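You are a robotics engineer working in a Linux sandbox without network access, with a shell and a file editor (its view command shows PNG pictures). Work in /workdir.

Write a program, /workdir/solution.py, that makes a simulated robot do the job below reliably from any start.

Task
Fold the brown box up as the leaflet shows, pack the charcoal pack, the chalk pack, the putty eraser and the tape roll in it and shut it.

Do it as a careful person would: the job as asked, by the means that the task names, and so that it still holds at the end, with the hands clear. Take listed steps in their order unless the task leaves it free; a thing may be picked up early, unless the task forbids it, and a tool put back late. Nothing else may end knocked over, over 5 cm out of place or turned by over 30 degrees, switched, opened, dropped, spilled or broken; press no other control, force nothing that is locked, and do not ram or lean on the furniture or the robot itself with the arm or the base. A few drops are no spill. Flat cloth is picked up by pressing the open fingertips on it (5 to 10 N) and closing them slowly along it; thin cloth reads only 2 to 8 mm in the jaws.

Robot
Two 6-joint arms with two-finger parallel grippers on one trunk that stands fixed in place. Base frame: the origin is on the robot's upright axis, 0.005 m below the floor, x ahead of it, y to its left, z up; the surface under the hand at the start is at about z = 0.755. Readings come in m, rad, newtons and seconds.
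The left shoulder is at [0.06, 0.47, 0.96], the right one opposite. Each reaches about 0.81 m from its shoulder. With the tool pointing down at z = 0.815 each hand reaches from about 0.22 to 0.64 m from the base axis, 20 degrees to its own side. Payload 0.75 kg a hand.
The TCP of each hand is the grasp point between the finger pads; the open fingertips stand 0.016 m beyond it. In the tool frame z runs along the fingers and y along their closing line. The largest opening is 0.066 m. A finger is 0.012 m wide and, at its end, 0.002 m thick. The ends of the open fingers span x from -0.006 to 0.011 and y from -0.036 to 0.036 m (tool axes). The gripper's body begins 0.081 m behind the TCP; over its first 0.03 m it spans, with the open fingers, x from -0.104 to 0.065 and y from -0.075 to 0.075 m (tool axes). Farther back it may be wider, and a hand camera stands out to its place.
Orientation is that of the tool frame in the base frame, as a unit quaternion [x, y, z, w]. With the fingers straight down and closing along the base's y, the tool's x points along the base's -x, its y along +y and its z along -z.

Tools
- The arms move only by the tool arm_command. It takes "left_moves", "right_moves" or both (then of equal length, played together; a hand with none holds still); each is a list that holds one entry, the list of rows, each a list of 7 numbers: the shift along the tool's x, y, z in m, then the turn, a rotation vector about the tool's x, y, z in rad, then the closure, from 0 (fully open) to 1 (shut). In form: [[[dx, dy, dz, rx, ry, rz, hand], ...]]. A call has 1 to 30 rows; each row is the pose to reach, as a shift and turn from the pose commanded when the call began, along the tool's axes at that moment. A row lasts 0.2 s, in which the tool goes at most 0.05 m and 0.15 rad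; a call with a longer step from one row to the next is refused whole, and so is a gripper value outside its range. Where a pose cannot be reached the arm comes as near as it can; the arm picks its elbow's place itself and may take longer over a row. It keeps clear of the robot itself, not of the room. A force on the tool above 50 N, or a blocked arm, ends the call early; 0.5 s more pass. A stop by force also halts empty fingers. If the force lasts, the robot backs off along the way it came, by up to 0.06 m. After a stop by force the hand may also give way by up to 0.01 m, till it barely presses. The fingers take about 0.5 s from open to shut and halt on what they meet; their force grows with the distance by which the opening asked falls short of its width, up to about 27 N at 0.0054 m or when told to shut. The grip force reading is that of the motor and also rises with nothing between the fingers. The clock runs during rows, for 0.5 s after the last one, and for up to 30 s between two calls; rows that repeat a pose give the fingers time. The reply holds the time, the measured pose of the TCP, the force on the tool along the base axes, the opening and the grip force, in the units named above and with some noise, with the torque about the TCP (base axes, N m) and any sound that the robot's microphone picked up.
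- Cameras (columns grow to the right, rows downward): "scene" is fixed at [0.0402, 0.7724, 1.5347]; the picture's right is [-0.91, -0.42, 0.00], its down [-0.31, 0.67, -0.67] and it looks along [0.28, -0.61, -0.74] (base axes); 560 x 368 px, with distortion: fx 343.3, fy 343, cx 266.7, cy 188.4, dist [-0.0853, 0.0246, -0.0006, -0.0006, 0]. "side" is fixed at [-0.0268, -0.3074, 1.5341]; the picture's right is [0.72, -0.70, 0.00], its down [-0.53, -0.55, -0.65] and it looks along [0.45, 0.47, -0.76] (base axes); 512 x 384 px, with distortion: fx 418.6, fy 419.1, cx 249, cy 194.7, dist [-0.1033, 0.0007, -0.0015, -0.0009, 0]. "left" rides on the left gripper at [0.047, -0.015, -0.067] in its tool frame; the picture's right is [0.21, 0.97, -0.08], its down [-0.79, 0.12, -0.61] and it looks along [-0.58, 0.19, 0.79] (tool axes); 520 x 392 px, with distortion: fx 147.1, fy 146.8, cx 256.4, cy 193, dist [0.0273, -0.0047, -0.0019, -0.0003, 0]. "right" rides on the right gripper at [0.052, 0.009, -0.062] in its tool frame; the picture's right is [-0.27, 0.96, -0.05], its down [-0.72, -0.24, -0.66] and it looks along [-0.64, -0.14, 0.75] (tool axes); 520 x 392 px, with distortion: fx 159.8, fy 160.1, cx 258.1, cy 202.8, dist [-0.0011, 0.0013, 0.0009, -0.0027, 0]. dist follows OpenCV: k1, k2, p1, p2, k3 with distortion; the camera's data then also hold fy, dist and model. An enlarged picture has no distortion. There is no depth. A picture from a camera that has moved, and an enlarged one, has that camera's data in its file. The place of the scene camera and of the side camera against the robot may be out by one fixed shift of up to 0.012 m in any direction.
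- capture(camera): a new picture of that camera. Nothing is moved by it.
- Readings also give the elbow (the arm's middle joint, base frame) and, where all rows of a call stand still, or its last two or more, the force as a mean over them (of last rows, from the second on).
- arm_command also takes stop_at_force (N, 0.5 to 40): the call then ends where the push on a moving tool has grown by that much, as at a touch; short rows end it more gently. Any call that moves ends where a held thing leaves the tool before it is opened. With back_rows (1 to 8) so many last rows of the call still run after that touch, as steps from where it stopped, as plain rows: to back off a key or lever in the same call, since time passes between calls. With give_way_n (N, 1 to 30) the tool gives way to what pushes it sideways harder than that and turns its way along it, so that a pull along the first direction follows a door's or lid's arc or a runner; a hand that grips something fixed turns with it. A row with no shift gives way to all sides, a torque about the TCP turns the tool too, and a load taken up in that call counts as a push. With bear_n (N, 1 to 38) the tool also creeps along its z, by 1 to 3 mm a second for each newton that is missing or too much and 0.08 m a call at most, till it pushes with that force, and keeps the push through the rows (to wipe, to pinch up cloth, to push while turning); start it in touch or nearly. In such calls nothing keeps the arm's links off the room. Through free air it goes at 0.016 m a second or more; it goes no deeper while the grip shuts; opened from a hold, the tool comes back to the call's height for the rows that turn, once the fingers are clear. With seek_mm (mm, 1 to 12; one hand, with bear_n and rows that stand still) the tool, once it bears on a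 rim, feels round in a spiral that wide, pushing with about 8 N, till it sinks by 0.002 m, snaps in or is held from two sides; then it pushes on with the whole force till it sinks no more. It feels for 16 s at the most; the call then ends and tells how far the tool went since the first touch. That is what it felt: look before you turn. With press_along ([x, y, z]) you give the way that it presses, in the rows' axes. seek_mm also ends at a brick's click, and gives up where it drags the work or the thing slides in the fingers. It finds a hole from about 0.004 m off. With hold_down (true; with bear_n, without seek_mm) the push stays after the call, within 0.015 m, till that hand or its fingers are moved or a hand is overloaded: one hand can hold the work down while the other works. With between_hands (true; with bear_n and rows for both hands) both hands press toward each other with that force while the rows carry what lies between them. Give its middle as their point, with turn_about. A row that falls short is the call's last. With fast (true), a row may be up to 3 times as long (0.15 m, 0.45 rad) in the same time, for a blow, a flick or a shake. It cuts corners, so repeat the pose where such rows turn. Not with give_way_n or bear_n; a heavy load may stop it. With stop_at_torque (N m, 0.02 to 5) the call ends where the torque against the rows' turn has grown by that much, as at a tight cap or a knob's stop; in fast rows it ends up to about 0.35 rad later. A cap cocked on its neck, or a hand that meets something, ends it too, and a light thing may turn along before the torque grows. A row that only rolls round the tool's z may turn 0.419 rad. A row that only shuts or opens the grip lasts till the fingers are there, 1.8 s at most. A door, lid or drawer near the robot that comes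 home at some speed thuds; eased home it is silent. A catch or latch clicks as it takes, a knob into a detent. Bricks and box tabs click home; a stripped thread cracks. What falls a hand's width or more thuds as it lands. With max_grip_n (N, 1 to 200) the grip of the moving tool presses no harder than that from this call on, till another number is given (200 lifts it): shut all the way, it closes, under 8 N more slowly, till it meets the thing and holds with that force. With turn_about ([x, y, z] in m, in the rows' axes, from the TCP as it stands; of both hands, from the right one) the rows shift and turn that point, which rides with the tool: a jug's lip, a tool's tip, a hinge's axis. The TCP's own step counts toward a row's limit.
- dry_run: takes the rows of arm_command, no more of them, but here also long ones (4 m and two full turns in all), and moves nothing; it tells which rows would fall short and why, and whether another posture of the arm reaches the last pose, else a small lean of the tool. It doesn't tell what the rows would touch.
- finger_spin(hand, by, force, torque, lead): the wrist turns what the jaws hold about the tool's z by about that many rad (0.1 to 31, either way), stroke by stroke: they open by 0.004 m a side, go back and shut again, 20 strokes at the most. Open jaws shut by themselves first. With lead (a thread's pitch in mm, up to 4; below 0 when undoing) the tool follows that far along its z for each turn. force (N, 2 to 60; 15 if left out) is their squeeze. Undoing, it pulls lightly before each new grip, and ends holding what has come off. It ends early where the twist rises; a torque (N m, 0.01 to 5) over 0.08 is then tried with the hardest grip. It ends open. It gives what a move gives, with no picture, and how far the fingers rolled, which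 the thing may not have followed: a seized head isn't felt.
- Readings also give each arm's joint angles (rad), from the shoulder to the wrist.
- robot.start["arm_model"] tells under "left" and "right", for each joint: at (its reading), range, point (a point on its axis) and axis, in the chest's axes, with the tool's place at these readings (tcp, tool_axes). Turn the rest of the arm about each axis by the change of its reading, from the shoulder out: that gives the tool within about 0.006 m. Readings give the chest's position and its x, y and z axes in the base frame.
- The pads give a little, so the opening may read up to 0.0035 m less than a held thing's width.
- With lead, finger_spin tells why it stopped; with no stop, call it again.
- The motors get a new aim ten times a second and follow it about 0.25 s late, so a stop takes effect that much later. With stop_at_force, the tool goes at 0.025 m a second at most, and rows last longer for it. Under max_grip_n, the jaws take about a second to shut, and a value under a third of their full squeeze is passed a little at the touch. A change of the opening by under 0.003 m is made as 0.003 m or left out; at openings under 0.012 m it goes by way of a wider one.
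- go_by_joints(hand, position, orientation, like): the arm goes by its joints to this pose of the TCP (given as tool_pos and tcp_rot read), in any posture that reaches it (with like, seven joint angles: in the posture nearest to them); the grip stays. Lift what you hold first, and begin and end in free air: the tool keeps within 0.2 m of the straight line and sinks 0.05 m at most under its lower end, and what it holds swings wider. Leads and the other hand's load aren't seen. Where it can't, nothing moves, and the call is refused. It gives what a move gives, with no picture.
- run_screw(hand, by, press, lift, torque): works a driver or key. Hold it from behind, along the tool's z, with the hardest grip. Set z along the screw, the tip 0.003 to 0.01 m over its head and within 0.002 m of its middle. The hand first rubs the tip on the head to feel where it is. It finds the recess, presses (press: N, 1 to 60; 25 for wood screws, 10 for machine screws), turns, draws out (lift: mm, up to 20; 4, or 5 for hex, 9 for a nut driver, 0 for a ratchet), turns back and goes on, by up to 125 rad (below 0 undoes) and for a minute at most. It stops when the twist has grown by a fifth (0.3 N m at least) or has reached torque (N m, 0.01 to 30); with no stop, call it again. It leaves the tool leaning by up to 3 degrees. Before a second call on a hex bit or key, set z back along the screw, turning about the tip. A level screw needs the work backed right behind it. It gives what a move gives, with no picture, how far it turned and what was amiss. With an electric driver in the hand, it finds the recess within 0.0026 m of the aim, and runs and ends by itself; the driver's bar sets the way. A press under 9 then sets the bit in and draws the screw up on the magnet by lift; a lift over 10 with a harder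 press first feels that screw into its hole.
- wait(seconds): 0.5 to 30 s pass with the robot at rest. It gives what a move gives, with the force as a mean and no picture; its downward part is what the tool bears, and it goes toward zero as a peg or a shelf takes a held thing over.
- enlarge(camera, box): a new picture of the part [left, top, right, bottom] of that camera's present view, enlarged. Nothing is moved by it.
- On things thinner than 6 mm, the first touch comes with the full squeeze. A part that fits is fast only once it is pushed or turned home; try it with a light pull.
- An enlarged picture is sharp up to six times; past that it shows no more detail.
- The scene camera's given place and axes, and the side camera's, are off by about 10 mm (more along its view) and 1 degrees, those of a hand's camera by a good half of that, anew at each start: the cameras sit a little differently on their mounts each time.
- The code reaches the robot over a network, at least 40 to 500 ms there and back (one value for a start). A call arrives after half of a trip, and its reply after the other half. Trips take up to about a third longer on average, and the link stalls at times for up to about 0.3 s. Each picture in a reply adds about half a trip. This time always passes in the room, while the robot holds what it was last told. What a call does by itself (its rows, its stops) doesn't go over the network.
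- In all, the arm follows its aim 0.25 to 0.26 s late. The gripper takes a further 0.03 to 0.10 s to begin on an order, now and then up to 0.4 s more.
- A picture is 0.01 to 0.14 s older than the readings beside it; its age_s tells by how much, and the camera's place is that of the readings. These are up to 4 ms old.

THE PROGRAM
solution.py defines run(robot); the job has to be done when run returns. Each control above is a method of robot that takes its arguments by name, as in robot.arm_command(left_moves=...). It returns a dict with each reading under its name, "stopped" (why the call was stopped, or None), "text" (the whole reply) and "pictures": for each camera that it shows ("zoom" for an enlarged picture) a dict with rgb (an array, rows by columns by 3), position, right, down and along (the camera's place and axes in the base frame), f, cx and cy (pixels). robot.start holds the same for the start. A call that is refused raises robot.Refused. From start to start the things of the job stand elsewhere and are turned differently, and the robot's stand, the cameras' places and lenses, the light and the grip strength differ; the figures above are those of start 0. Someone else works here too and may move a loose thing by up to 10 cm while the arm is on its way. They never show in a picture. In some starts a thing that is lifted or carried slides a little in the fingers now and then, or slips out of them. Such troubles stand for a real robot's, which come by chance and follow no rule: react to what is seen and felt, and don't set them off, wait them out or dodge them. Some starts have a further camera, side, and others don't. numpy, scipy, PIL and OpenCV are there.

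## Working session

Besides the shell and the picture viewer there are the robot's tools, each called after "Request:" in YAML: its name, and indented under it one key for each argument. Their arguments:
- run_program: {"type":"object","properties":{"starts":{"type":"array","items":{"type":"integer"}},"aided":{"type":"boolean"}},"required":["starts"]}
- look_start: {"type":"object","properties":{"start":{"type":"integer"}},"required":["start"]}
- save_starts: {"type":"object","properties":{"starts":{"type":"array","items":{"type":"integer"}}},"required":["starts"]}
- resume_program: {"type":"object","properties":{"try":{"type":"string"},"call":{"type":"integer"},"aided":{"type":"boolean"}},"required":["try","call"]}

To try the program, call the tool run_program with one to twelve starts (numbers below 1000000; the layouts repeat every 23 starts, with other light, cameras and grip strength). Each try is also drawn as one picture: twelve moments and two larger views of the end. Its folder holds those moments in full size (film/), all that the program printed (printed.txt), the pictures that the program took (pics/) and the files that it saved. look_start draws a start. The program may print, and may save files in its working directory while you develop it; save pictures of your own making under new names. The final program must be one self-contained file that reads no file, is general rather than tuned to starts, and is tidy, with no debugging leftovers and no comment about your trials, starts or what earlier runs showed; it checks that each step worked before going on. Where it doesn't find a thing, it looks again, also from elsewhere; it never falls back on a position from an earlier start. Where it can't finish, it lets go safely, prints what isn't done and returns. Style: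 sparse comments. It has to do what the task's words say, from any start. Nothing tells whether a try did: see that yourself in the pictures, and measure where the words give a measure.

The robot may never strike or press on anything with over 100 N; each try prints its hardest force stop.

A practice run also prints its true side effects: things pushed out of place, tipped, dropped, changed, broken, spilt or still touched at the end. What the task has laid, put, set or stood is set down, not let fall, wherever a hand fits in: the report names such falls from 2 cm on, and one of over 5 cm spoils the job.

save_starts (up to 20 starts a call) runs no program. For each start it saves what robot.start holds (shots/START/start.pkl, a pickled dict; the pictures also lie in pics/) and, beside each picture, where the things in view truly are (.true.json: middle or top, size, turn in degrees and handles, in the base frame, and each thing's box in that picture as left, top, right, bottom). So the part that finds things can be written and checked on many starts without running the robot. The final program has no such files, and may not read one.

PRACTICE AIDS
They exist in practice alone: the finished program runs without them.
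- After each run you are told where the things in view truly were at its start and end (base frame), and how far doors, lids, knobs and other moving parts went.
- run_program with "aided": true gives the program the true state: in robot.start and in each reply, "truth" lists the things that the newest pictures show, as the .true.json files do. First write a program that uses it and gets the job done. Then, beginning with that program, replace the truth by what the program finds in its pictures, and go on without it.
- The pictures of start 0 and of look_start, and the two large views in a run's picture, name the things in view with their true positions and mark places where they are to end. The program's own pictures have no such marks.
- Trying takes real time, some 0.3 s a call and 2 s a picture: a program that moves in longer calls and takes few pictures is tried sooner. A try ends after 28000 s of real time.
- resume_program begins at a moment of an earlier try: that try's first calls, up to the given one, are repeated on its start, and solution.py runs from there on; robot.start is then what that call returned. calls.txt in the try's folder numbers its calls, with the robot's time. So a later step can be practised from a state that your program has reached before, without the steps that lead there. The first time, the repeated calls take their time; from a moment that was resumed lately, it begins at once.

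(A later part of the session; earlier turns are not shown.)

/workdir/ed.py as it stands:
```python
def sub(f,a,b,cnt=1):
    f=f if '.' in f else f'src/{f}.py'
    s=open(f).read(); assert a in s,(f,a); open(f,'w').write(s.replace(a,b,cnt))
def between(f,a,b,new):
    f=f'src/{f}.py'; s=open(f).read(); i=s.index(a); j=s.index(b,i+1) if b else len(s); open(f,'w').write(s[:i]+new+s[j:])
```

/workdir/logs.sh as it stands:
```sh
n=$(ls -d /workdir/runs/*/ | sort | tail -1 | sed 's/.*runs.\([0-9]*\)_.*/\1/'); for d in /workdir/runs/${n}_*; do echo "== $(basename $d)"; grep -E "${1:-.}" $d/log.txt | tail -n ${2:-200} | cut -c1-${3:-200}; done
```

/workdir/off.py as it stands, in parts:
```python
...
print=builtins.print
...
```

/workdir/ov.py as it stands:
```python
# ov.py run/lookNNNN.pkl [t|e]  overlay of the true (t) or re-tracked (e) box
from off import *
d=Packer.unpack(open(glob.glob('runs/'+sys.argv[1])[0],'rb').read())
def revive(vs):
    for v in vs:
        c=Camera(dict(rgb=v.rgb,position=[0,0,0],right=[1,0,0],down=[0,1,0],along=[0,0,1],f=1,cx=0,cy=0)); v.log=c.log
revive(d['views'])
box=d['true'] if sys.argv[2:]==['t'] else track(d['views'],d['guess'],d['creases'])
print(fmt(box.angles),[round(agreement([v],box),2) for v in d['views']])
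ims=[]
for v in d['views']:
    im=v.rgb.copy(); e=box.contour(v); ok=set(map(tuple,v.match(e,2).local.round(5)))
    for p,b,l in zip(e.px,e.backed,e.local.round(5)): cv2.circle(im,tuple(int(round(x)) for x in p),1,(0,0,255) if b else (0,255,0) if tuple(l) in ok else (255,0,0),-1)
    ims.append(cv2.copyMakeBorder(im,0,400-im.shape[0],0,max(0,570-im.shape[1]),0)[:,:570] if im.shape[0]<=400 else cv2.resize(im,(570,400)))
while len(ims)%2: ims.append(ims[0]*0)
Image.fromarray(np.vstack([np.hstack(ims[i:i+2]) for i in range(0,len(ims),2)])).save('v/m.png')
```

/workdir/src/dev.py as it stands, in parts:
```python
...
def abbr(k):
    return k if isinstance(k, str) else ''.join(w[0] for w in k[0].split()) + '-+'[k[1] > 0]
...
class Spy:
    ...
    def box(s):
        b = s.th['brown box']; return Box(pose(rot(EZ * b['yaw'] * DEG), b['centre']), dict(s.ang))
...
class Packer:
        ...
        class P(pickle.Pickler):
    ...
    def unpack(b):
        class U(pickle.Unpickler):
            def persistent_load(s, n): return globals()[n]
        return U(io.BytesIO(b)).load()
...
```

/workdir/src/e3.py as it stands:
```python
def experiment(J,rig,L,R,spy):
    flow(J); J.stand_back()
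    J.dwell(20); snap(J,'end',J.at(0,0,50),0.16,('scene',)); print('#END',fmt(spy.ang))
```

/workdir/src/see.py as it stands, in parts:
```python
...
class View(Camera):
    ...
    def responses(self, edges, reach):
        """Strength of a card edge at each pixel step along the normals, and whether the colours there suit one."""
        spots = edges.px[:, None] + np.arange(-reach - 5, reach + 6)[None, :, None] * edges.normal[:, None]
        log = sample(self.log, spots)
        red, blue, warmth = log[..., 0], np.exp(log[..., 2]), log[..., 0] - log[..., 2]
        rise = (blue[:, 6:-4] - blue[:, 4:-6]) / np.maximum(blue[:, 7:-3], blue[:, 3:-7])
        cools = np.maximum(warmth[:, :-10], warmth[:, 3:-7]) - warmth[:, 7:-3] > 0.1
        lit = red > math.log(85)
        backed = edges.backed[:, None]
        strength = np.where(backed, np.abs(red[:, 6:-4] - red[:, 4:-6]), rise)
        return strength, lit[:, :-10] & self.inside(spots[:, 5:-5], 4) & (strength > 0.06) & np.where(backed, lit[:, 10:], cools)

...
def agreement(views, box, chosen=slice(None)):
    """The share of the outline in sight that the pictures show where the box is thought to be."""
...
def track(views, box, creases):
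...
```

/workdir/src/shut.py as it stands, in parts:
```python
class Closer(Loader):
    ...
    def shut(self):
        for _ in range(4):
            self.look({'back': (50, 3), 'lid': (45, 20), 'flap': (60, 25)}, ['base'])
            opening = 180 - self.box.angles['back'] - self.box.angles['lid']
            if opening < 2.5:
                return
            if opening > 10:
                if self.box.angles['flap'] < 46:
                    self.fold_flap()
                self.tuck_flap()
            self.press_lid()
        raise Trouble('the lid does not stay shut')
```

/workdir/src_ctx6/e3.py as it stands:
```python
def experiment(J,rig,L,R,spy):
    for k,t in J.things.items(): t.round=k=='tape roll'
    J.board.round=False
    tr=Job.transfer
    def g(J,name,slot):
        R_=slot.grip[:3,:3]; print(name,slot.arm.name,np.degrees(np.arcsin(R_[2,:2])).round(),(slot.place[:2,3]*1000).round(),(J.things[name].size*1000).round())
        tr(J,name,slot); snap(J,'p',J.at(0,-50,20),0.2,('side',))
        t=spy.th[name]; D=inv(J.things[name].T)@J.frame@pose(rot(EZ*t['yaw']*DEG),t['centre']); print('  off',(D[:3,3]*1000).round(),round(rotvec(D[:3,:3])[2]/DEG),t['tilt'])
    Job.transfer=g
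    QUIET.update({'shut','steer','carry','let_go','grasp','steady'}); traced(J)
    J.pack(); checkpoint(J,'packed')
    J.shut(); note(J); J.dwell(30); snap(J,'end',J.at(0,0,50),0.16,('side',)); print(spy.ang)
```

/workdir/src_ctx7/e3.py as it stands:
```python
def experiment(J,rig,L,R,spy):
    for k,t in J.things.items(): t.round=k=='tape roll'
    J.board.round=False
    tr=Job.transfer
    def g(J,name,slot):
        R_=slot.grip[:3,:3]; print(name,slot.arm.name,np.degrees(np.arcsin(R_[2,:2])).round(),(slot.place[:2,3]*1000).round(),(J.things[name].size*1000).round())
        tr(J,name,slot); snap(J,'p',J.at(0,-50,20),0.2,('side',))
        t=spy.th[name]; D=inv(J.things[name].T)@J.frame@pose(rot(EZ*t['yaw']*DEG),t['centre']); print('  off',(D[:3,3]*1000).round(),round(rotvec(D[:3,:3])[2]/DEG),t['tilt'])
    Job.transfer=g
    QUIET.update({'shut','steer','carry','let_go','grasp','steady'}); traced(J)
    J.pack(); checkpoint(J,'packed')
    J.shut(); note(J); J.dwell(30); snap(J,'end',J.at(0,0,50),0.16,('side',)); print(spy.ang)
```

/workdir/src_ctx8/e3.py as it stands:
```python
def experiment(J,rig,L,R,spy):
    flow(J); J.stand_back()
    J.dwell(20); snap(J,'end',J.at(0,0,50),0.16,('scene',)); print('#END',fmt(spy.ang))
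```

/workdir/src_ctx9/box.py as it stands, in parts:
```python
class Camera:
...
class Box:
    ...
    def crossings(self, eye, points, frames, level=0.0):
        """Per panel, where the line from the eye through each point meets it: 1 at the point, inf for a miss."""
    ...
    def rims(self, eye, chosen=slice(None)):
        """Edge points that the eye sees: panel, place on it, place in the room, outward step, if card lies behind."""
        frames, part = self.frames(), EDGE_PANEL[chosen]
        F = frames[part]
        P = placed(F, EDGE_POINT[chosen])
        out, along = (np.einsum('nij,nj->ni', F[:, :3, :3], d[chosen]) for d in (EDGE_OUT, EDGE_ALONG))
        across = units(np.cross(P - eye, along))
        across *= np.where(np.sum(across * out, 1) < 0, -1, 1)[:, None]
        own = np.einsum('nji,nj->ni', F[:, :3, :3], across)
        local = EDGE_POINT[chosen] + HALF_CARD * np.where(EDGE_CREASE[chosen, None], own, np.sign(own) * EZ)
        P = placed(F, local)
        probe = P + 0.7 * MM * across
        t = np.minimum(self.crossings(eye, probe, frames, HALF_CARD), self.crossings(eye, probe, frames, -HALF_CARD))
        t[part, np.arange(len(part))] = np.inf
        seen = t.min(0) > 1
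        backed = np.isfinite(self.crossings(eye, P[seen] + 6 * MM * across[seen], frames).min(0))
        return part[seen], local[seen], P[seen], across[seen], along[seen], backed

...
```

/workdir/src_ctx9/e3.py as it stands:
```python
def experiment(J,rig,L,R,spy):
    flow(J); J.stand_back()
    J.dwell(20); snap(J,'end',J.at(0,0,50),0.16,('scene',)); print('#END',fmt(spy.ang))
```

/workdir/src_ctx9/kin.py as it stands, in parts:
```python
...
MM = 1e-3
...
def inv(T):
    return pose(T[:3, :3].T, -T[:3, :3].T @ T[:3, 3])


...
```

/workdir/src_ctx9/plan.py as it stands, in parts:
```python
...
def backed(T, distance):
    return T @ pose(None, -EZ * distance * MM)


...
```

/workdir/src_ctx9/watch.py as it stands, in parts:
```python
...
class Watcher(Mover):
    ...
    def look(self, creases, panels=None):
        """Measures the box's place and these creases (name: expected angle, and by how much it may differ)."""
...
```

View /workdir/v/m.png

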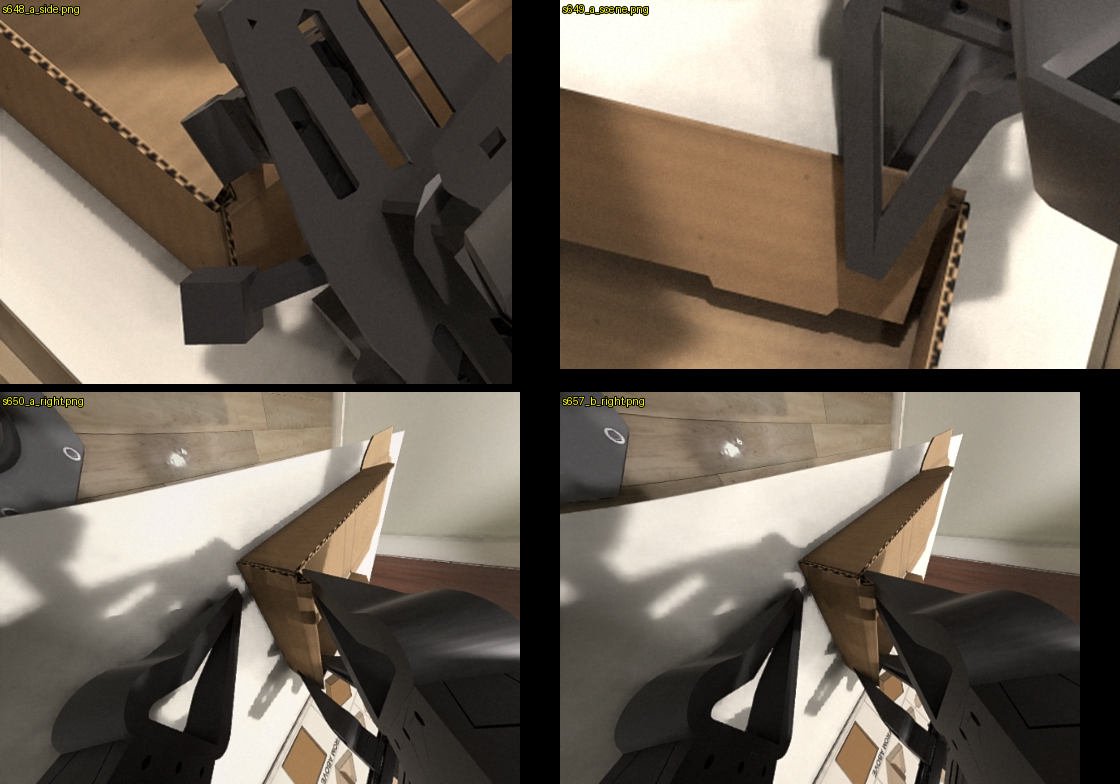

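```bash
cd /workdir && sed -i "s/d\['guess'\],d\['creases'\])/d['guess'],{k:x[1] for k,x in d['creases'].items()})/" ov.py && python3 ov.py 070_start3/look1120.pkl
```

```text
front=89 top=82 inner=97 back=88 lid=90 flap=60 s-=89 fe-=90 be-=86 w-=96 s+=90 fe+=90 be+=86 w+=98 [0.76, 0.4, 0.48, 0.68]
```

View /workdir/v/m.png

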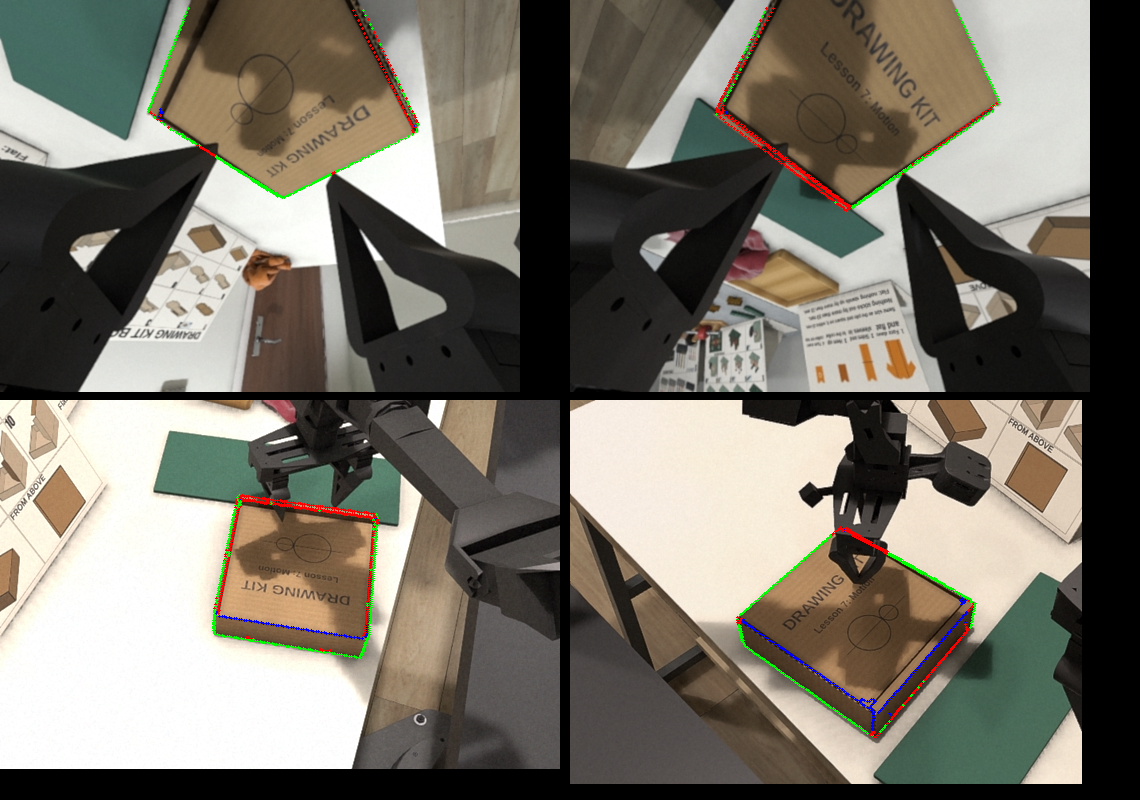

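```bash
cd /workdir && sed -n '/^def find_board/,/^def /p' src/things.py | head -24; cat > ev.py <<'E'
# ev.py pattern [stride]: re-track saved looks, compare with truth
from off import *
import time
def revive(vs):
    for v in vs: v.log=Camera(dict(rgb=v.rgb,position=[0,0,0],right=[1,0,0],down=[0,1,0],along=[0,0,1],f=1,cx=0,cy=0)).log
fs=sorted(glob.glob('runs/'+sys.argv[1]))[::int(sys.argv[2]) if len(sys.argv)>2 else 1]; A=[];E=[];P=[]
for f in fs:
    d=Packer.unpack(open(f,'rb').read()); revive(d['views']); t=d['true']
    b=track(d['views'],d['guess'],{k:x[1] for k,x in d['creases'].items()}); a=agreement(d['views'],b)
    e={k:b.angles[k]-t.angles[k] for k in d['creases']}; p=np.linalg.norm((inv(t.T)@b.T)[:2,3])*1000
    A.append(a); P.append(p); E+=list(e.values())
    if a<0.66 or p>2.5 or max(map(abs,e.values()),default=0)>5: print(f[5:],f'a{a:.2f} d{p:.1f}',' '.join(f'{abbr(k)}={t.angles[k]:.0f}({x:+.0f})' for k,x in e.items()))
print(len(A),'agree',np.percentile(A,[0,10,50]).round(2),'pos',np.percentile(P,[50,90,100]).round(1),'ang',np.percentile(np.abs(E),[50,90,100]).round(1))
E
export OMP_NUM_THREADS=1; time python3 ev.py '064_start[26]/look*.pkl' 1 > /tmp/a.txt & sleep 5; PYTHONPATH=. python3 - <<'E'
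from ed import *
sub('see', """        backed = edges.backed[:, None]
""", """        backed, on_board = edges.backed[:, None], (warmth[:, 8:-2] < -0.2) & (red[:, 8:-2] < math.log(110))
        rise = np.where(on_board, (warmth[:, 4:-6] - warmth[:, 6:-4]) / 2, rise)
""")
between('shut', "        for _ in range(4):\n            self.look", "            if opening > 10", """        for attempt in range(4):
            self.look({'back': (50, 3), 'lid': (45, 20), 'flap': (60, 25)}, ['base'])
            opening = 180 - self.box.angles['back'] - self.box.angles['lid']
            if attempt and opening < 6:
                return
""")
E
python3 ev.py '064_start[26]/look*.pkl' 1 > /tmp/b.txt; wait; cat /tmp/a.txt; echo; cat /tmp/b.txt; python3 ev.py '070_start3/look*.pkl'
```

```text
def find_board(views, box):
    centre = box.T[:3, 3]
    points = grid((0.15, centre[1] - 0.56), (0.76, centre[1] - 0.1), 3 * MM, centre[2] + 6 * MM)
    green = vote(views, box, points, lambda r, g, b: (g - r > 0.13) & (g - b > 0) & (g < -0.3)) > 0.45
    green = ndimage.binary_opening(green, iterations=2)
    labels, count = ndimage.label(ndimage.binary_dilation(green, iterations=10))
    if count == 0:
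        return None
    green &= labels == 1 + np.argmax(ndimage.sum(green, labels, range(1, count + 1)))
    middle, size, angle = cv2.minAreaRect(points[green][:, :2].astype(np.float32))
    return Thing(pose(rot(EZ * angle * DEG), [*middle, centre[2] + 2.5 * MM]), np.r_[np.add(size, 3 * MM), 8 * MM])


def find_table_edge(views, box):
064_start2/look0487.pkl a0.65 d1.1 front=49(+0) top=20(-4) inner=50(+4)
064_start6/look0606.pkl a0.92 d0.8 fe+=88(-13)
064_start6/look0985.pkl a0.64 d1.6 
79 agree [0.64 0.76 0.88] pos [0.8 1.4 1.8] ang [ 0.5  2.  13.4]

064_start2/look0487.pkl a0.65 d1.1 front=49(+0) top=20(-4) inner=50(+4)
064_start6/look0606.pkl a0.92 d0.8 fe+=88(-13)
064_start6/look0985.pkl a0.64 d1.6 
79 agree [0.64 0.76 0.88] pos [0.8 1.4 1.8] ang [ 0.5  2.  13.4]
070_start3/look1120.pkl a0.59 d0.8 back=87(+1) lid=94(-4) flap=85(+24)
2 agree [0.59 0.6  0.66] pos [0.5 0.7 0.8] ang [ 2.4 14.  24.1]
real	0m39.308s
user	0m37.962s
sys	0m0.290s
```

```bash
cd /workdir && python3 ov.py 070_start3/look1120.pkl t && python3 -c "
from PIL import Image
a=Image.open('v/m.png'); w=Image.new('RGB',(1080,540)); w.paste(a.crop((700,60,880,240)).resize((540,540),0),(0,0)); w.paste(a.crop((205,480,385,660)).resize((540,540),0),(540,0)); w.save('v/m2.png')"
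```

```text
front=89 top=81 inner=98 back=87 lid=94 flap=85 s-=89 fe-=90 be-=89 w-=96 s+=90 fe+=90 be+=86 w+=98 [0.56, 0.24, 0.52, 0.64]
```

View /workdir/v/m2.png

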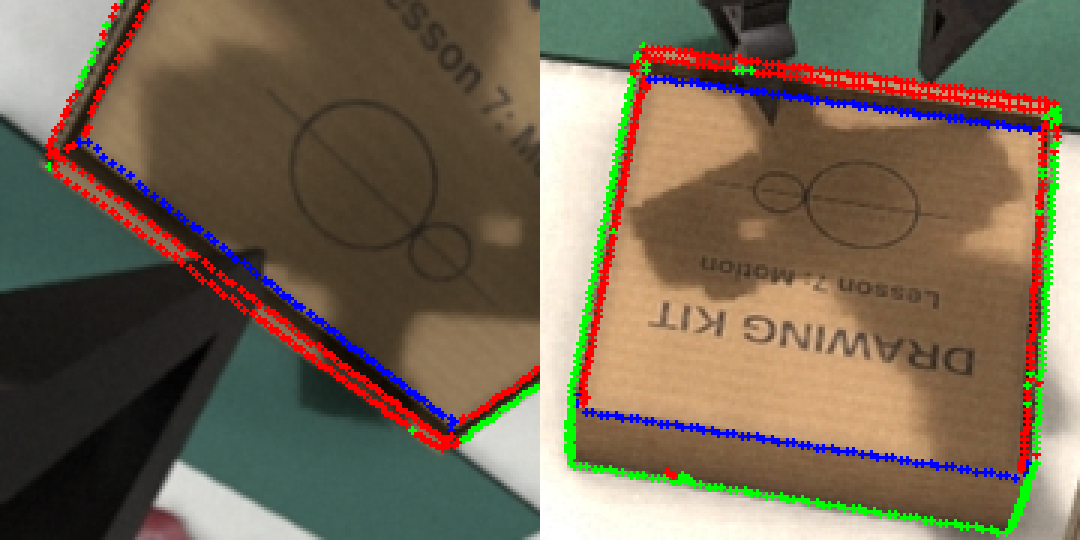

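```bash
cd /workdir && export OMP_NUM_THREADS=1; PYTHONPATH=. python3 - <<'E'
from ed import *
sub('see', """        backed, on_board = edges.backed[:, None], (warmth[:, 8:-2] < -0.2) & (red[:, 8:-2] < math.log(110))
        rise = np.where(on_board, (warmth[:, 4:-6] - warmth[:, 6:-4]) / 2, rise)
""","""        backed = edges.backed[:, None]
""")
sub('box', "        backed = np.isfinite(self.crossings(eye, P[seen] + 6 * MM * across[seen], frames).min(0))\n",
 "        backed = np.isfinite([self.crossings(eye, P[seen] + d * MM * across[seen], frames) for d in (2.5, 6)]).any((0, 1))\n")
E
python3 ev.py '064_start[26]/look*.pkl' 1 > /tmp/b.txt & python3 ev.py '070_start3/look*.pkl'; python3 ev.py '064_start[34]/look*.pkl'; wait; cat /tmp/b.txt
```

```text
070_start3/look1120.pkl a0.72 d0.8 back=87(+1) lid=94(-4) flap=85(-25)
2 agree [0.72 0.73 0.74] pos [0.6 0.8 0.8] ang [ 2.3 14.7 25.1]
064_start3/look0693.pkl a0.78 d0.7 front=52(+1) top=12(-12) inner=77(+10)
064_start4/look0418.pkl a0.92 d1.9 front=89(-0) top=90(-5) inner=89(+1)
81 agree [0.7  0.78 0.85] pos [0.7 1.1 1.9] ang [ 0.7  1.9 11.9]
064_start2/look0487.pkl a0.65 d1.1 front=49(+0) top=20(-4) inner=50(+4)
064_start6/look0606.pkl a0.93 d0.8 fe+=88(-14)
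79 agree [0.65 0.76 0.88] pos [0.8 1.4 1.8] ang [ 0.5  2.4 13.6]
```

```bash
cd /workdir && python3 build.py src/e3.py
```

```text
(no output)
```

Request:
run_program:
  starts: [7,8,9,10]
  aided: true

```text
start 7: the program ran to its end; ended at 1805 s after 749 calls; force stops 0; side effects: none; picture: runs/071_start7/film.png
truly, at the start (base frame, m): brown box middle [0.491, 0.307, 0.761], turned 6.0 degrees; charcoal pack middle [0.591, -0.073, 0.777], turned -95.0 degrees; brown box inside top [0.491, 0.308, 0.763], turned 6.0 degrees; chalk pack middle [0.5, -0.068, 0.777], turned 83.0 degrees; putty eraser middle [0.44, -0.029, 0.776], turned 133.0 degrees; tape roll middle [0.34, -0.014, 0.777], turned -147.0 degrees; brown box left side middle [0.377, 0.295, 0.761], turned to 0.0 degrees (shut 90.0, open 0.0); brown box left front ear middle [0.389, 0.174, 0.761], turned to -0.0 degrees (shut 90.0, open 0.0); brown box front wall middle [0.503, 0.188, 0.761], turned to -0.0 degrees (shut 90.0, open 0.0); brown box wall top middle [0.505, 0.162, 0.761], turned to -0.0 degrees (shut 90.0, open 0.0); brown box inner wall middle [0.508, 0.137, 0.761], turned to 0.0 degrees (shut 90.0, open 0.0); brown box left back ear middle [0.365, 0.413, 0.761], turned to 0.0 degrees (shut 90.0, open 0.0); brown box back wall middle [0.479, 0.425, 0.761], turned to -0.0 degrees (shut 90.0, open 0.0); brown box right side middle [0.604, 0.318, 0.761], turned to 0.0 degrees (shut 90.0, open 0.0); brown box right front ear middle [0.616, 0.197, 0.761], turned to -0.0 degrees (shut 90.0, open 0.0); narrow green board middle [0.474, -0.05, 0.764], turned -99.0 degrees
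truly, at the end (base frame, m): brown box middle [0.414, 0.141, 0.761], turned -8.0 degrees; charcoal pack middle [0.591, -0.073, 0.777], turned -95.0 degrees; brown box inside top [0.414, 0.142, 0.763], turned -8.0 degrees; chalk pack middle [0.5, -0.068, 0.777], turned 83.0 degrees; putty eraser middle [0.44, -0.029, 0.776], turned 133.0 degrees; tape roll middle [0.34, -0.014, 0.777], turned -147.0 degrees; brown box left lid wing middle [0.358, 0.357, 0.849], turned to 96.3 degrees (shut 90.0, open 0.0); brown box lid flap middle [0.453, 0.429, 0.898], turned to 60.1 degrees (shut 90.0, open 0.0); brown box lid middle [0.443, 0.352, 0.833], turned to -1.2 degrees (shut 90.0, open 0.0); brown box right lid wing middle [0.525, 0.334, 0.849], turned to 98.4 degrees (shut 90.0, open 0.0); brown box left back ear middle [0.361, 0.244, 0.784], turned to 86.0 degrees (shut 90.0, open 0.0); brown box back wall middle [0.429, 0.255, 0.773], turned to 32.3 degrees (shut 90.0, open 0.0); brown box right back ear middle [0.492, 0.226, 0.784], turned to 86.0 degrees (shut 90.0, open 0.0); brown box left side middle [0.323, 0.153, 0.784], turned to 89.2 degrees (shut 90.0, open 0.0); brown box wall top middle [0.401, 0.048, 0.807], turned to 81.9 degrees (shut 90.0, open 0.0); brown box right side middle [0.505, 0.128, 0.784], turned to 89.2 degrees (shut 90.0, open 0.0)
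truly, parts that move: brown box left side turns from 90 (shut) to 0 (open) degrees: 0 at the start, 0 to 136.7 on the way, 89.2 at the end; brown box left front ear turns from 90 (shut) to 0 (open) degrees: -0 at the start, -3.1 to 145.4 on the way, 89.6 at the end; brown box front wall turns from 90 (shut) to 0 (open) degrees: -0 at the start, -2.9 to 90.7 on the way, 89.4 at the end; brown box wall top turns from 90 (shut) to 0 (open) degrees: -0 at the start, -0.1 to 91.1 on the way, 81.9 at the end; brown box inner wall turns from 90 (shut) to 0 (open) degrees: 0 at the start, 0 to 126 on the way, 97.1 at the end; brown box left back ear turns from 90 (shut) to 0 (open) degrees: 0 at the start, -3.3 to 145.6 on the way, 86 at the end; brown box back wall turns from 90 (shut) to 0 (open) degrees: -0 at the start, -3.1 to 87 on the way, 32.3 at the end; brown box right side turns from 90 (shut) to 0 (open) degrees: 0 at the start, 0 to 137.8 on the way, 89.2 at the end

start 8: the program ran to its end; ended at 1764 s after 737 calls; force stops 0; side effects: none; picture: runs/071_start8/film.png
truly, at the start (base frame, m): brown box middle [0.437, 0.072, 0.742], turned 2.0 degrees; charcoal pack middle [0.33, -0.242, 0.759], turned -70.0 degrees; brown box inside top [0.437, 0.073, 0.743], turned 2.0 degrees; chalk pack middle [0.408, -0.241, 0.758], turned 34.0 degrees; putty eraser middle [0.503, -0.226, 0.758], turned -90.0 degrees; tape roll middle [0.56, -0.227, 0.758], turned 93.0 degrees; brown box left side middle [0.323, 0.067, 0.742], turned to 0.0 degrees (shut 90.0, open 0.0); brown box left front ear middle [0.328, -0.055, 0.742], turned to -0.0 degrees (shut 90.0, open 0.0); brown box front wall middle [0.442, -0.048, 0.742], turned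 to -0.0 degrees (shut 90.0, open 0.0); brown box wall top middle [0.443, -0.074, 0.742], turned to 0.0 degrees (shut 90.0, open 0.0); brown box inner wall middle [0.444, -0.099, 0.742], turned to 0.0 degrees (shut 90.0, open 0.0); brown box left back ear middle [0.318, 0.186, 0.742], turned to 0.0 degrees (shut 90.0, open 0.0); red drape middle [0.408, -0.433, 0.759], its own corners [[0.376, -0.418, 0.741], [0.332, -0.488, 0.758], [0.484, -0.489, 0.741], [0.429, -0.344, 0.741]], 28% lying open; brown box back wall middle [0.432, 0.191, 0.742], turned to -0.0 degrees (shut 90.0, open 0.0); brown box right side middle [0.551, 0.076, 0.742], turned to 0.0 degrees (shut 90.0, open 0.0); brown box right front ear middle [0.556, -0.046, 0.742], turned to -0.0 degrees (shut 90.0, open 0.0)
truly, at the end (base frame, m): brown box middle [0.39, 0.005, 0.742], turned 0.0 degrees; charcoal pack middle [0.378, 0.066, 0.753], turned 0.0 degrees; brown box inside top [0.39, 0.007, 0.743], turned 0.0 degrees; chalk pack middle [0.34, -0.025, 0.752], turned 91.0 degrees; putty eraser middle [0.408, -0.046, 0.752], turned -29.0 degrees; tape roll middle [0.439, 0.003, 0.752], turned 141.0 degrees; brown box left back ear middle [0.323, 0.098, 0.765], turned to 89.4 degrees (shut 90.0, open 0.0); red drape middle [0.408, -0.433, 0.759], its own corners [[0.376, -0.418, 0.741], [0.332, -0.488, 0.758], [0.484, -0.489, 0.741], [0.429, -0.344, 0.741]], 28% lying open; brown box wall top middle [0.39, -0.088, 0.788], turned to 79.6 degrees (shut 90.0, open 0.0); brown box left front ear middle [0.327, -0.089, 0.765], turned to 89.6 degrees (shut 90.0, open 0.0); brown box back wall middle [0.389, 0.103, 0.765], turned to 87.4 degrees (shut 90.0, open 0.0); narrow green board middle [0.451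, -0.241, 0.745], turned 90.0 degrees; brown box front wall middle [0.39, -0.092, 0.765], turned to 89.5 degrees (shut 90.0, open 0.0); brown box inner wall middle [0.39, -0.084, 0.766], turned to 99.3 degrees (shut 90.0, open 0.0); brown box lid flap middle [0.39, -0.08, 0.762], turned to 85.0 degrees (shut 90.0, open 0.0); brown box right back ear middle [0.455, 0.099, 0.765], turned to 89.4 degrees (shut 90.0, open 0.0)
truly, parts that move: brown box left side turns from 90 (shut) to 0 (open) degrees: 0 at the start, 0 to 137.5 on the way, 89.5 at the end; brown box left front ear turns from 90 (shut) to 0 (open) degrees: -0 at the start, -4.4 to 145.9 on the way, 89.6 at the end; brown box front wall turns from 90 (shut) to 0 (open) degrees: -0 at the start, -1.6 to 90.6 on the way, 89.5 at the end; brown box wall top turns from 90 (shut) to 0 (open) degrees: 0 at the start, 0 to 90.1 on the way, 79.6 at the end; brown box inner wall turns from 90 (shut) to 0 (open) degrees: 0 at the start, 0 to 129.5 on the way, 99.3 at the end; brown box left back ear turns from 90 (shut) to 0 (open) degrees: 0 at the start, -4.6 to 145.4 on the way, 89.4 at the end; brown box back wall turns from 90 (shut) to 0 (open) degrees: -0 at the start, -1.9 to 90.5 on the way, 87.4 at the end; brown box right side turns from 90 (shut) to 0 (open) degrees: 0 at the start, 0 to 137.9 on the way, 89.5 at the end

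start 9: the program ran to its end; ended at 1822 s after 812 calls; force stops 0; side effects: none; picture: runs/071_start9/film.png
truly, at the start (base frame, m): brown box middle [0.462, 0.166, 0.754], turned 3.0 degrees; charcoal pack middle [0.569, -0.139, 0.769], turned -82.0 degrees; brown box inside top [0.462, 0.168, 0.756], turned 3.0 degrees; chalk pack middle [0.472, -0.139, 0.77], turned 106.0 degrees; putty eraser middle [0.412, -0.162, 0.769], turned -34.0 degrees; tape roll middle [0.322, -0.158, 0.77], turned 105.0 degrees; narrow green board middle [0.434, -0.158, 0.757], turned -86.0 degrees; red drape middle [0.338, -0.384, 0.771], its own corners [[0.308, -0.364, 0.753], [0.253, -0.426, 0.769], [0.403, -0.451, 0.753], [0.371, -0.299, 0.753]], 28% lying open; brown box inner wall middle [0.47, -0.004, 0.754], turned to 0.0 degrees (shut 90.0, open 0.0); brown box left side middle [0.348, 0.161, 0.754], turned to 0.0 degrees (shut 90.0, open 0.0); brown box left front ear middle [0.353, 0.04, 0.754], turned to -0.0 degrees (shut 90.0, open 0.0); brown box wall top middle [0.468, 0.021, 0.754], turned to 0.0 degrees (shut 90.0, open 0.0); wooden tray middle [0.532, -0.415, 0.765], turned -98.0 degrees; brown box front wall middle [0.467, 0.047, 0.754], turned to -0.0 degrees (shut 90.0, open 0.0); brown box left back ear middle [0.343, 0.28, 0.754], turned to 0.0 degrees (shut 90.0, open 0.0); brown box right front ear middle [0.581, 0.05, 0.754], turned to -0.0 degrees (shut 90.0, open 0.0)
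truly, at the end (base frame, m): brown box middle [0.389, 0.026, 0.754], turned 5.0 degrees; charcoal pack middle [0.569, -0.139, 0.769], turned -82.0 degrees; brown box inside top [0.388, 0.028, 0.756], turned 5.0 degrees; chalk pack middle [0.355, 0.046, 0.765], turned -176.0 degrees; putty eraser middle [0.431, -0.033, 0.764], turned -175.0 degrees; tape roll middle [0.36, -0.023, 0.765], turned 109.0 degrees; brown box right front ear middle [0.459, -0.062, 0.777], turned to 89.6 degrees (shut 90.0, open 0.0); narrow green board middle [0.433, -0.158, 0.757], turned -86.0 degrees; brown box wall top middle [0.396, -0.067, 0.8], turned to 81.4 degrees (shut 90.0, open 0.0); brown box front wall middle [0.396, -0.07, 0.777], turned to 89.4 degrees (shut 90.0, open 0.0); brown box inner wall middle [0.396, -0.063, 0.778], turned to 97.6 degrees (shut 90.0, open 0.0); brown box right side middle [0.48, 0.034, 0.777], turned to 89.2 degrees (shut 90.0, open 0.0); brown box lid flap middle [0.365, 0.325, 0.879], turned to 58.3 degrees (shut 90.0, open 0.0); brown box left front ear middle [0.333, -0.072, 0.777], turned to 89.6 degrees (shut 90.0, open 0.0); brown box left lid wing middle [0.287, 0.231, 0.836], turned to 96.9 degrees (shut 90.0, open 0.0); wooden tray middle [0.532, -0.415, 0.765], turned -98.0 degrees
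truly, parts that move: brown box inner wall turns from 90 (shut) to 0 (open) degrees: 0 at the start, 0 to 124.9 on the way, 97.6 at the end; brown box left side turns from 90 (shut) to 0 (open) degrees: 0 at the start, 0 to 136.6 on the way, 89.2 at the end; brown box left front ear turns from 90 (shut) to 0 (open) degrees: -0 at the start, -3.1 to 146.1 on the way, 89.6 at the end; brown box wall top turns from 90 (shut) to 0 (open) degrees: 0 at the start, 0 to 89.9 on the way, 81.4 at the end; brown box front wall turns from 90 (shut) to 0 (open) degrees: -0 at the start, -2.2 to 90.6 on the way, 89.4 at the end; brown box left back ear turns from 90 (shut) to 0 (open) degrees: 0 at the start, -3.2 to 146.5 on the way, 86.5 at the end; brown box right front ear turns from 90 (shut) to 0 (open) degrees: -0 at the start, -4.1 to 146.8 on the way, 89.6 at the end; brown box back wall turns from 90 (shut) to 0 (open) degrees: -0 at the start, -1.8 to 86 on the way, 29.3 at the end

start 10: the program ran to its end; ended at 1788 s after 806 calls; force stops 0; side effects: none; picture: runs/071_start10/film.png
truly, at the start (base frame, m): brown box middle [0.443, 0.124, 0.75], turned 9.0 degrees; charcoal pack middle [0.662, -0.15, 0.767], turned -78.0 degrees; brown box inside top [0.443, 0.126, 0.752], turned 9.0 degrees; chalk pack middle [0.593, -0.188, 0.766], turned 59.0 degrees; putty eraser middle [0.522, -0.178, 0.766], turned -23.0 degrees; tape roll middle [0.456, -0.196, 0.766], turned 80.0 degrees; brown box left side middle [0.33, 0.105, 0.75], turned to -0.0 degrees (shut 90.0, open 0.0); brown box left front ear middle [0.35, -0.015, 0.75], turned to -0.0 degrees (shut 90.0, open 0.0); brown box left back ear middle [0.311, 0.222, 0.75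], turned to 0.0 degrees (shut 90.0, open 0.0); brown box front wall middle [0.462, 0.006, 0.75], turned to -0.0 degrees (shut 90.0, open 0.0); brown box back wall middle [0.423, 0.242, 0.75], turned to -0.0 degrees (shut 90.0, open 0.0); brown box wall top middle [0.467, -0.019, 0.75], turned to 0.0 degrees (shut 90.0, open 0.0); brown box inner wall middle [0.471, -0.044, 0.75], turned to 0.0 degrees (shut 90.0, open 0.0); brown box right side middle [0.556, 0.143, 0.75], turned to 0.0 degrees (shut 90.0, open 0.0); brown box left lid wing middle [0.301, 0.34, 0.75], turned to 0.0 degrees (shut 90.0, open 0.0); brown box right front ear middle [0.575, 0.023, 0.75], turned to -0.0 degrees (shut 90.0, open 0.0)
truly, at the end (base frame, m): brown box middle [0.462, 0.013, 0.75], turned 11.0 degrees; charcoal pack middle [0.497, 0.044, 0.762], turned -78.0 degrees; brown box inside top [0.462, 0.015, 0.752], turned 11.0 degrees; chalk pack middle [0.465, -0.016, 0.761], turned 116.0 degrees; putty eraser middle [0.42, -0.044, 0.761], turned 117.0 degrees; tape roll middle [0.408, 0.058, 0.761], turned 86.0 degrees; brown box left back ear middle [0.379, 0.093, 0.773], turned to 89.4 degrees (shut 90.0, open 0.0); brown box left front ear middle [0.418, -0.09, 0.773], turned to 89.6 degrees (shut 90.0, open 0.0); brown box back wall middle [0.443, 0.109, 0.773], turned to 87.4 degrees (shut 90.0, open 0.0); brown box wall top middle [0.48, -0.078, 0.796], turned to 79.2 degrees (shut 90.0, open 0.0)
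truly, parts that move: brown box left side turns from 90 (shut) to 0 (open) degrees: -0 at the start, -0 to 132.7 on the way, 89.5 at the end; brown box left front ear turns from 90 (shut) to 0 (open) degrees: -0 at the start, -2.1 to 145.5 on the way, 89.6 at the end; brown box left back ear turns from 90 (shut) to 0 (open) degrees: 0 at the start, -2.4 to 143.5 on the way, 89.4 at the end; brown box front wall turns from 90 (shut) to 0 (open) degrees: -0 at the start, -2.5 to 90.6 on the way, 89.5 at the end; brown box back wall turns from 90 (shut) to 0 (open) degrees: -0 at the start, -4.6 to 90.5 on the way, 87.4 at the end; brown box wall top turns from 90 (shut) to 0 (open) degrees: 0 at the start, 0 to 91.1 on the way, 79.2 at the end; brown box inner wall turns from 90 (shut) to 0 (open) degrees: 0 at the start, 0 to 125.3 on the way, 99.7 at the end; brown box right side turns from 90 (shut) to 0 (open) degrees: 0 at the start, 0 to 133.3 on the way, 89.2 at the end
```

```bash
cd /workdir; ./logs.sh 'TROUBLE|END|heard|force on' 12 220
```

```text
== 071_start10
  #391 ! heard: click, click
#626 TROUBLE 17 the putty eraser is no longer there @ pack:1877 transfer:1851 pick_up:1836
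#END lid=95 w-=97 s-=90 top=79 be-=89 fe-=90 back=87 inner=100 flap=85 front=90
== 071_start7
  #417 ! heard: click, click
#649 TROUBLE 15 the box does not look as it should @ fold_flap:1709 confirm:1216 dev_look:2178
#749 TROUBLE 15 the box does not look as it should @ fold_flap:1709 confirm:1216 dev_look:2178
#END GAVE UP the box does not look as it should
== 071_start8
  #350 ! heard: click, click
#END lid=95 top=80 w-=96 s-=90 inner=99 flap=85 front=90 fe-=90 w+=95 back=87 s+=90 be-=89 be+=89
== 071_start9
  #394 ! heard: click, click
#626 TROUBLE 17 the putty eraser is no longer there @ pack:1877 transfer:1851 pick_up:1836
#679 TROUBLE 17 the charcoal pack is no longer there @ pack:1877 transfer:1851 pick_up:1836
#762 TROUBLE 19 the charcoal pack is no longer there @ pack:1877 transfer:1851 pick_up:1836
#787 TROUBLE 19 the charcoal pack is no longer there @ pack:1877 transfer:1851 pick_up:1836
#812 TROUBLE 19 the charcoal pack is no longer there @ pack:1877 transfer:1851 pick_up:1836
#END GAVE UP the charcoal pack is no longer there
```

```bash
cd /workdir && grep LOOK runs/071_start7/log.txt | tail -n 9; ls runs/071_start7/pics | tail -n 70 | head -n 16 | tr '\n' ' '; grep -E 'THINGS' runs/071_start9/log.txt | tail -n 3;  grep -E 'THINGS' runs/071_start10/log.txt | sed -n 3,4p; ls runs/071_start9/pics | tail -n 3; cat src/things.py | sed -n '1,/^def find_board/p'
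```

```text
#432 LOOK [400,251] 3 d[1,0] a0.69 front=89(-0) top=90(-0) inner=89(+3)
#461 LOOK [398,248] 3 d[2,-1] a0.71 be-=87(-0)
#485 LOOK [398,246] 2 d[1,0] a0.68 be+=87(-1)
#512 LOOK [402,152] -9 d[2,2] a0.60 top=82(+8) inner=97(-5) back=34(+2) lid=-1(-2)
#534 LOOK [401,149] -9 d[1,1] a0.67 top=82(+8) back=33(+1) w-=62(+2)
#555 LOOK [400,146] -10 d[1,1] a0.67 top=82(+8) back=33(+1) w+=62(+2)
#579 LOOK [401,145] -9 d[1,0] a0.67 top=82(+8) back=33(+0) w-=96(+1)
#608 LOOK [409,139] -8 d[1,1] a0.52 top=82(+8) back=30(+2) w+=98(+1)
#713 LOOK [410,142] -8 d[1,-1] a0.51 top=82(+8) back=32(+0) flap=59(-2)
754_zoom.json 754_zoom.png 756_left.json 756_left.png 757_zoom.json 757_zoom.png 758_zoom.json 758_zoom.png 760_left.json 760_left.png 762_left.json 762_left.png 764_left.json 764_left.png 765_zoom.json 765_zoom.png #760 THINGS char [572,-140] d3 z0 -1° | chal [357,45] d1 z0 0° | putt [434,-34] d3 z1 3° | tape [361,-25] d1 z0 0°
#785 THINGS char [572,-140] d3 z0 -1° | chal [357,45] d1 z0 0° | putt [434,-34] d3 z1 3° | tape [361,-25] d1 z0 0°
#810 THINGS char [572,-140] d3 z0 -1° | chal [357,45] d1 z0 0° | putt [434,-35] d3 z1 3° | tape [361,-25] d1 z0 0°
#624 THINGS char [664,-148] d6 z-1 0° | chal [452,-8] d2 z1 0° | putt [523,-178] d4 z0 1° | tape [456,-197] d2 z0 0°
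#649 THINGS char [664,-148] d6 z-1 0° | chal [452,-8] d2 z1 0° | putt [587,-172] d4 z0 1° | tape [456,-197] d2 z0 0°
872_right.png
875_right.json
875_right.png


class Thing:
    def __init__(self, T, size, round=False):
        self.T, self.size, self.round = T, np.array(size, float), round

    def distance(self, points):
        local = np.abs(apply(inv(self.T), points))
        if self.round:
            local = np.c_[np.hypot(local[:, 0], local[:, 1]), 0 * local[:, 1], local[:, 2]]
        return np.linalg.norm(np.maximum(local - self.size / 2, 0), axis=1)

    def outline(self):
        if self.round:
            return np.array([(math.cos(a), math.sin(a), 1) for a in np.arange(24) * 15 * DEG]) * self.size / 2
        return np.array(list(product((-1, 0, 1), (-1, 1), [1]))) * self.size / 2


def grid(low, high, step, z):
    return np.stack(np.meshgrid(np.arange(low[0], high[0], step), np.arange(low[1], high[1], step), [z]), -1)[:, :, 0]


def white_of(view, box):
    """The log colour of the table in this view."""
    points = grid((0.28, -0.4), (0.62, 0.6), 6 * MM, box.T[2, 3])
    log = sample(view.log, view.project(points))[view.sees(points)]
    log = log if len(log) > 50 else view.log.reshape(-1, 3)
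    low, high = np.percentile(log.min(1), (75, 95))
    return np.median(log[(log.min(1) >= low) & (log.min(1) <= high)], 0)


def vote(views, box, points, measure):
    total, weight = np.zeros((2,) + points.shape[:2])
    for view in views:
        seen = view.sees(points)
        total += seen * measure(*np.moveaxis(sample(view.log, view.project(points)) - white_of(view, box), 2, 0))
        weight += seen
    return (total / np.maximum(weight, 1)).astype(np.float32)


def find_board(views, box):
```

```bash
cd /workdir && python3 ov.py 071_start7/look0713.pkl; sed -n '/^def find_table_edge/,$p' src/things.py
```

```text
front=89 top=90 inner=93 back=32 flap=57 s-=89 fe-=89 be-=87 w-=97 s+=89 fe+=89 be+=85 w+=100 [0.62, 0.68, 0.49, 0.33]
def find_table_edge(views, box):
    """The table's near edge as x = a + b * y."""
    centre, step = box.T[:3, 3], 4 * MM
    best = (0.0, (centre[0] - 0.12, 0.0))
    for slope in np.arange(-0.3, 0.301, 0.02):
        points = grid((0.14, centre[1] - 0.3), (centre[0] - 0.09, centre[1] + 0.36), step, centre[2] - HALF_CARD)[::3]
        points[..., 0] += slope * (points[..., 1] - centre[1])
        blue = vote(views, box, points, lambda r, g, b: np.maximum(b - 2 * np.abs(r - b), -0.9))
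        rise = np.clip(blue[:, 3:] - blue[:, :-3], -0.1, 0.3).mean(0)
        score = rise * (1 + 0.03 * np.arange(len(rise)))
        if score.max() > best[0]:
            best = score.max(), (0.14 + (score.argmax() + 1.5) * step - slope * centre[1], slope)
    return best[1]


# Usual size in mm, and the margins by which a log colour suits the thing.
KINDS = {
    'charcoal pack': ((105, 34, 18), lambda r, g, b: (-4.2 - 10 * g, 2.5 - 25 * np.abs(r - g + 0.02), 2.2 - 25 * np.abs(g - b + 0.02))),
    'chalk pack': ((85, 40, 18), lambda r, g, b: (12 * (r - g) - 3.2, 20 * (g - b) + 0.6)),
    'putty eraser': ((44, 34, 18), lambda r, g, b: (16 * (b - g) - 2.1, 10 * (b - r) - 2)),
    'tape roll': ((52, 52, 18), lambda r, g, b: (25 * (g - b) - 2.7, 20 * (g - b) - 40 * (r - g), 25 * (r - g) + 1.5, 10 * g + 6.5)),
}


def likeness(view, points, name, box, step):
    """Up to 1 where the view shows the thing's colour at the points, print included, down to -1 where not, 0 where hidden."""
    r, g, b = np.moveaxis(sample(view.log, view.project(points)) - white_of(view, box), 2, 0)
    like = np.clip(np.min(KINDS[name][1](r, g, b), 0), -1, 1).astype(np.float32)
    seen = view.sees(points)
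    seen[seen] = box.crossings(view.T[:3, 3], points[seen], box.frames()).min(0) > 1
    span = 1 + 2 * round(3.5 * MM / step)
    return seen * cv2.morphologyEx(like * seen, cv2.MORPH_CLOSE, cv2.getStructuringElement(cv2.MORPH_ELLIPSE, (span, span)))


def silhouette(thing, eye, points):
    """Which points of a millimetre grid, level with the thing's top, show its colour to the eye. A roll's sides are dull."""
    def filled(corners):
        hull = cv2.convexHull(np.round((corners - points[0, 0])[:, :2] / MM * 16).astype(np.int32))
        return cv2.fillConvexPoly(np.zeros(points.shape[:2], np.uint8), hull, 1, shift=4)

    top = apply(thing.T, thing.outline())
    if thing.round:
        return filled(top) - filled(apply(thing.T, 0.4 * thing.outline()))
    height = eye[2] - top[0, 2]
    return filled(np.vstack([top, eye + (top - EZ * thing.size[2] - eye) * height / (height + thing.size[2])]))


def fit_thing(views, name, guess, box, stiffness=2):
    """Fits the thing's silhouettes to the views. Also gives how well they show it: near 1 if clearly, 0 if not at all."""
    middle, maps = guess.T[:3, 3], []
    points = grid(middle - 0.09, middle + 0.09, MM, middle[2] + guess.size[2] / 2)
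    for view in views:
        eye, like = view.T[:3, 3], likeness(view, points, name, box, MM)
        if unit(eye - middle)[2] > 0.45 and np.mean(like[silhouette(guess, eye, points) > 0] != 0) > 0.6:
            maps.append((eye, like * unit(eye - middle)[2] ** 2))

    def shape(x, blur=0 if guess.round else 2.5):
        size = guess.size + np.array([x[3] - blur, x[3 if guess.round else 4] - blur, 0]) * MM
        return Thing(guess.T @ small(np.r_[x[:2] * MM, 0, 0, 0, x[2] * 2 * DEG]), size, guess.round)

    def score(x):
        return np.mean([np.sum(like * silhouette(shape(x), eye, points)) for eye, like in maps]) - stiffness / 4 * x[3:] @ x[3:]

    def contrast(eye, like):
        inner = silhouette(shape(x), eye, points)
        ring = cv2.dilate(inner, np.ones((17, 17))) - cv2.dilate(inner, np.ones((5, 5)))
        return np.sum(inner * like > 0) / max(np.sum(inner * like != 0), 1) - np.mean(like[ring > 0] > 0)

    if not maps:
        return guess, 0.0
    x, ways = np.zeros(5), np.vstack([np.eye(5), [(1, 0, 0, 2, 0), (1, 0, 0, -2, 0), (0, 1, 0, 0, 2), (0, 1, 0, 0, -2)]])
    for step, way in product((4, 4, 4, 2, 2, 1, 1, 0.5), ways):
        x = max((x + k * step * way for k in (0, -1, 1)), key=score)
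    return shape(x, 0), np.median([contrast(*m) for m in maps]) - 0.03 * max(np.abs(x[3:]).max() - 9, 0)


def spot_thing(views, name, box, points, step, allowed):
    """The likeliest places and turns of the thing among the allowed grid points."""
    likes = np.array([likeness(v, points, name, box, step) for v in views])
    share = (np.maximum(likes, 0).sum(0) / np.maximum((likes != 0).sum(0), 1.3)).astype(np.float32)
    patch = grid([-22 * step] * 2, [22.5 * step] * 2, step, 0)
    things = [Thing(pose(rot(EZ * yaw * DEG)), np.array(KINDS[name][0]) * MM, name == 'tape roll') for yaw in range(0, 180, 12)]
    scores = []
    for thing in things:
        distance = thing.distance(patch.reshape(-1, 3)).reshape(patch.shape[:2])
        inner, ring = distance == 0, (distance > 4 * MM) & (distance < 13 * MM)
        scores.append(cv2.filter2D(share, -1, inner / inner.sum() - ring / ring.sum()) * allowed)
    scores = np.array(scores)
    while scores.max() > 0.25:
        k, i, j = np.unravel_index(scores.argmax(), scores.shape)
        yield Thing(pose(things[k].T[:3, :3], points[i, j]), things[k].size, things[k].round)
        scores[:, np.linalg.norm(points - points[i, j], axis=2) < 0.04] = 0
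```

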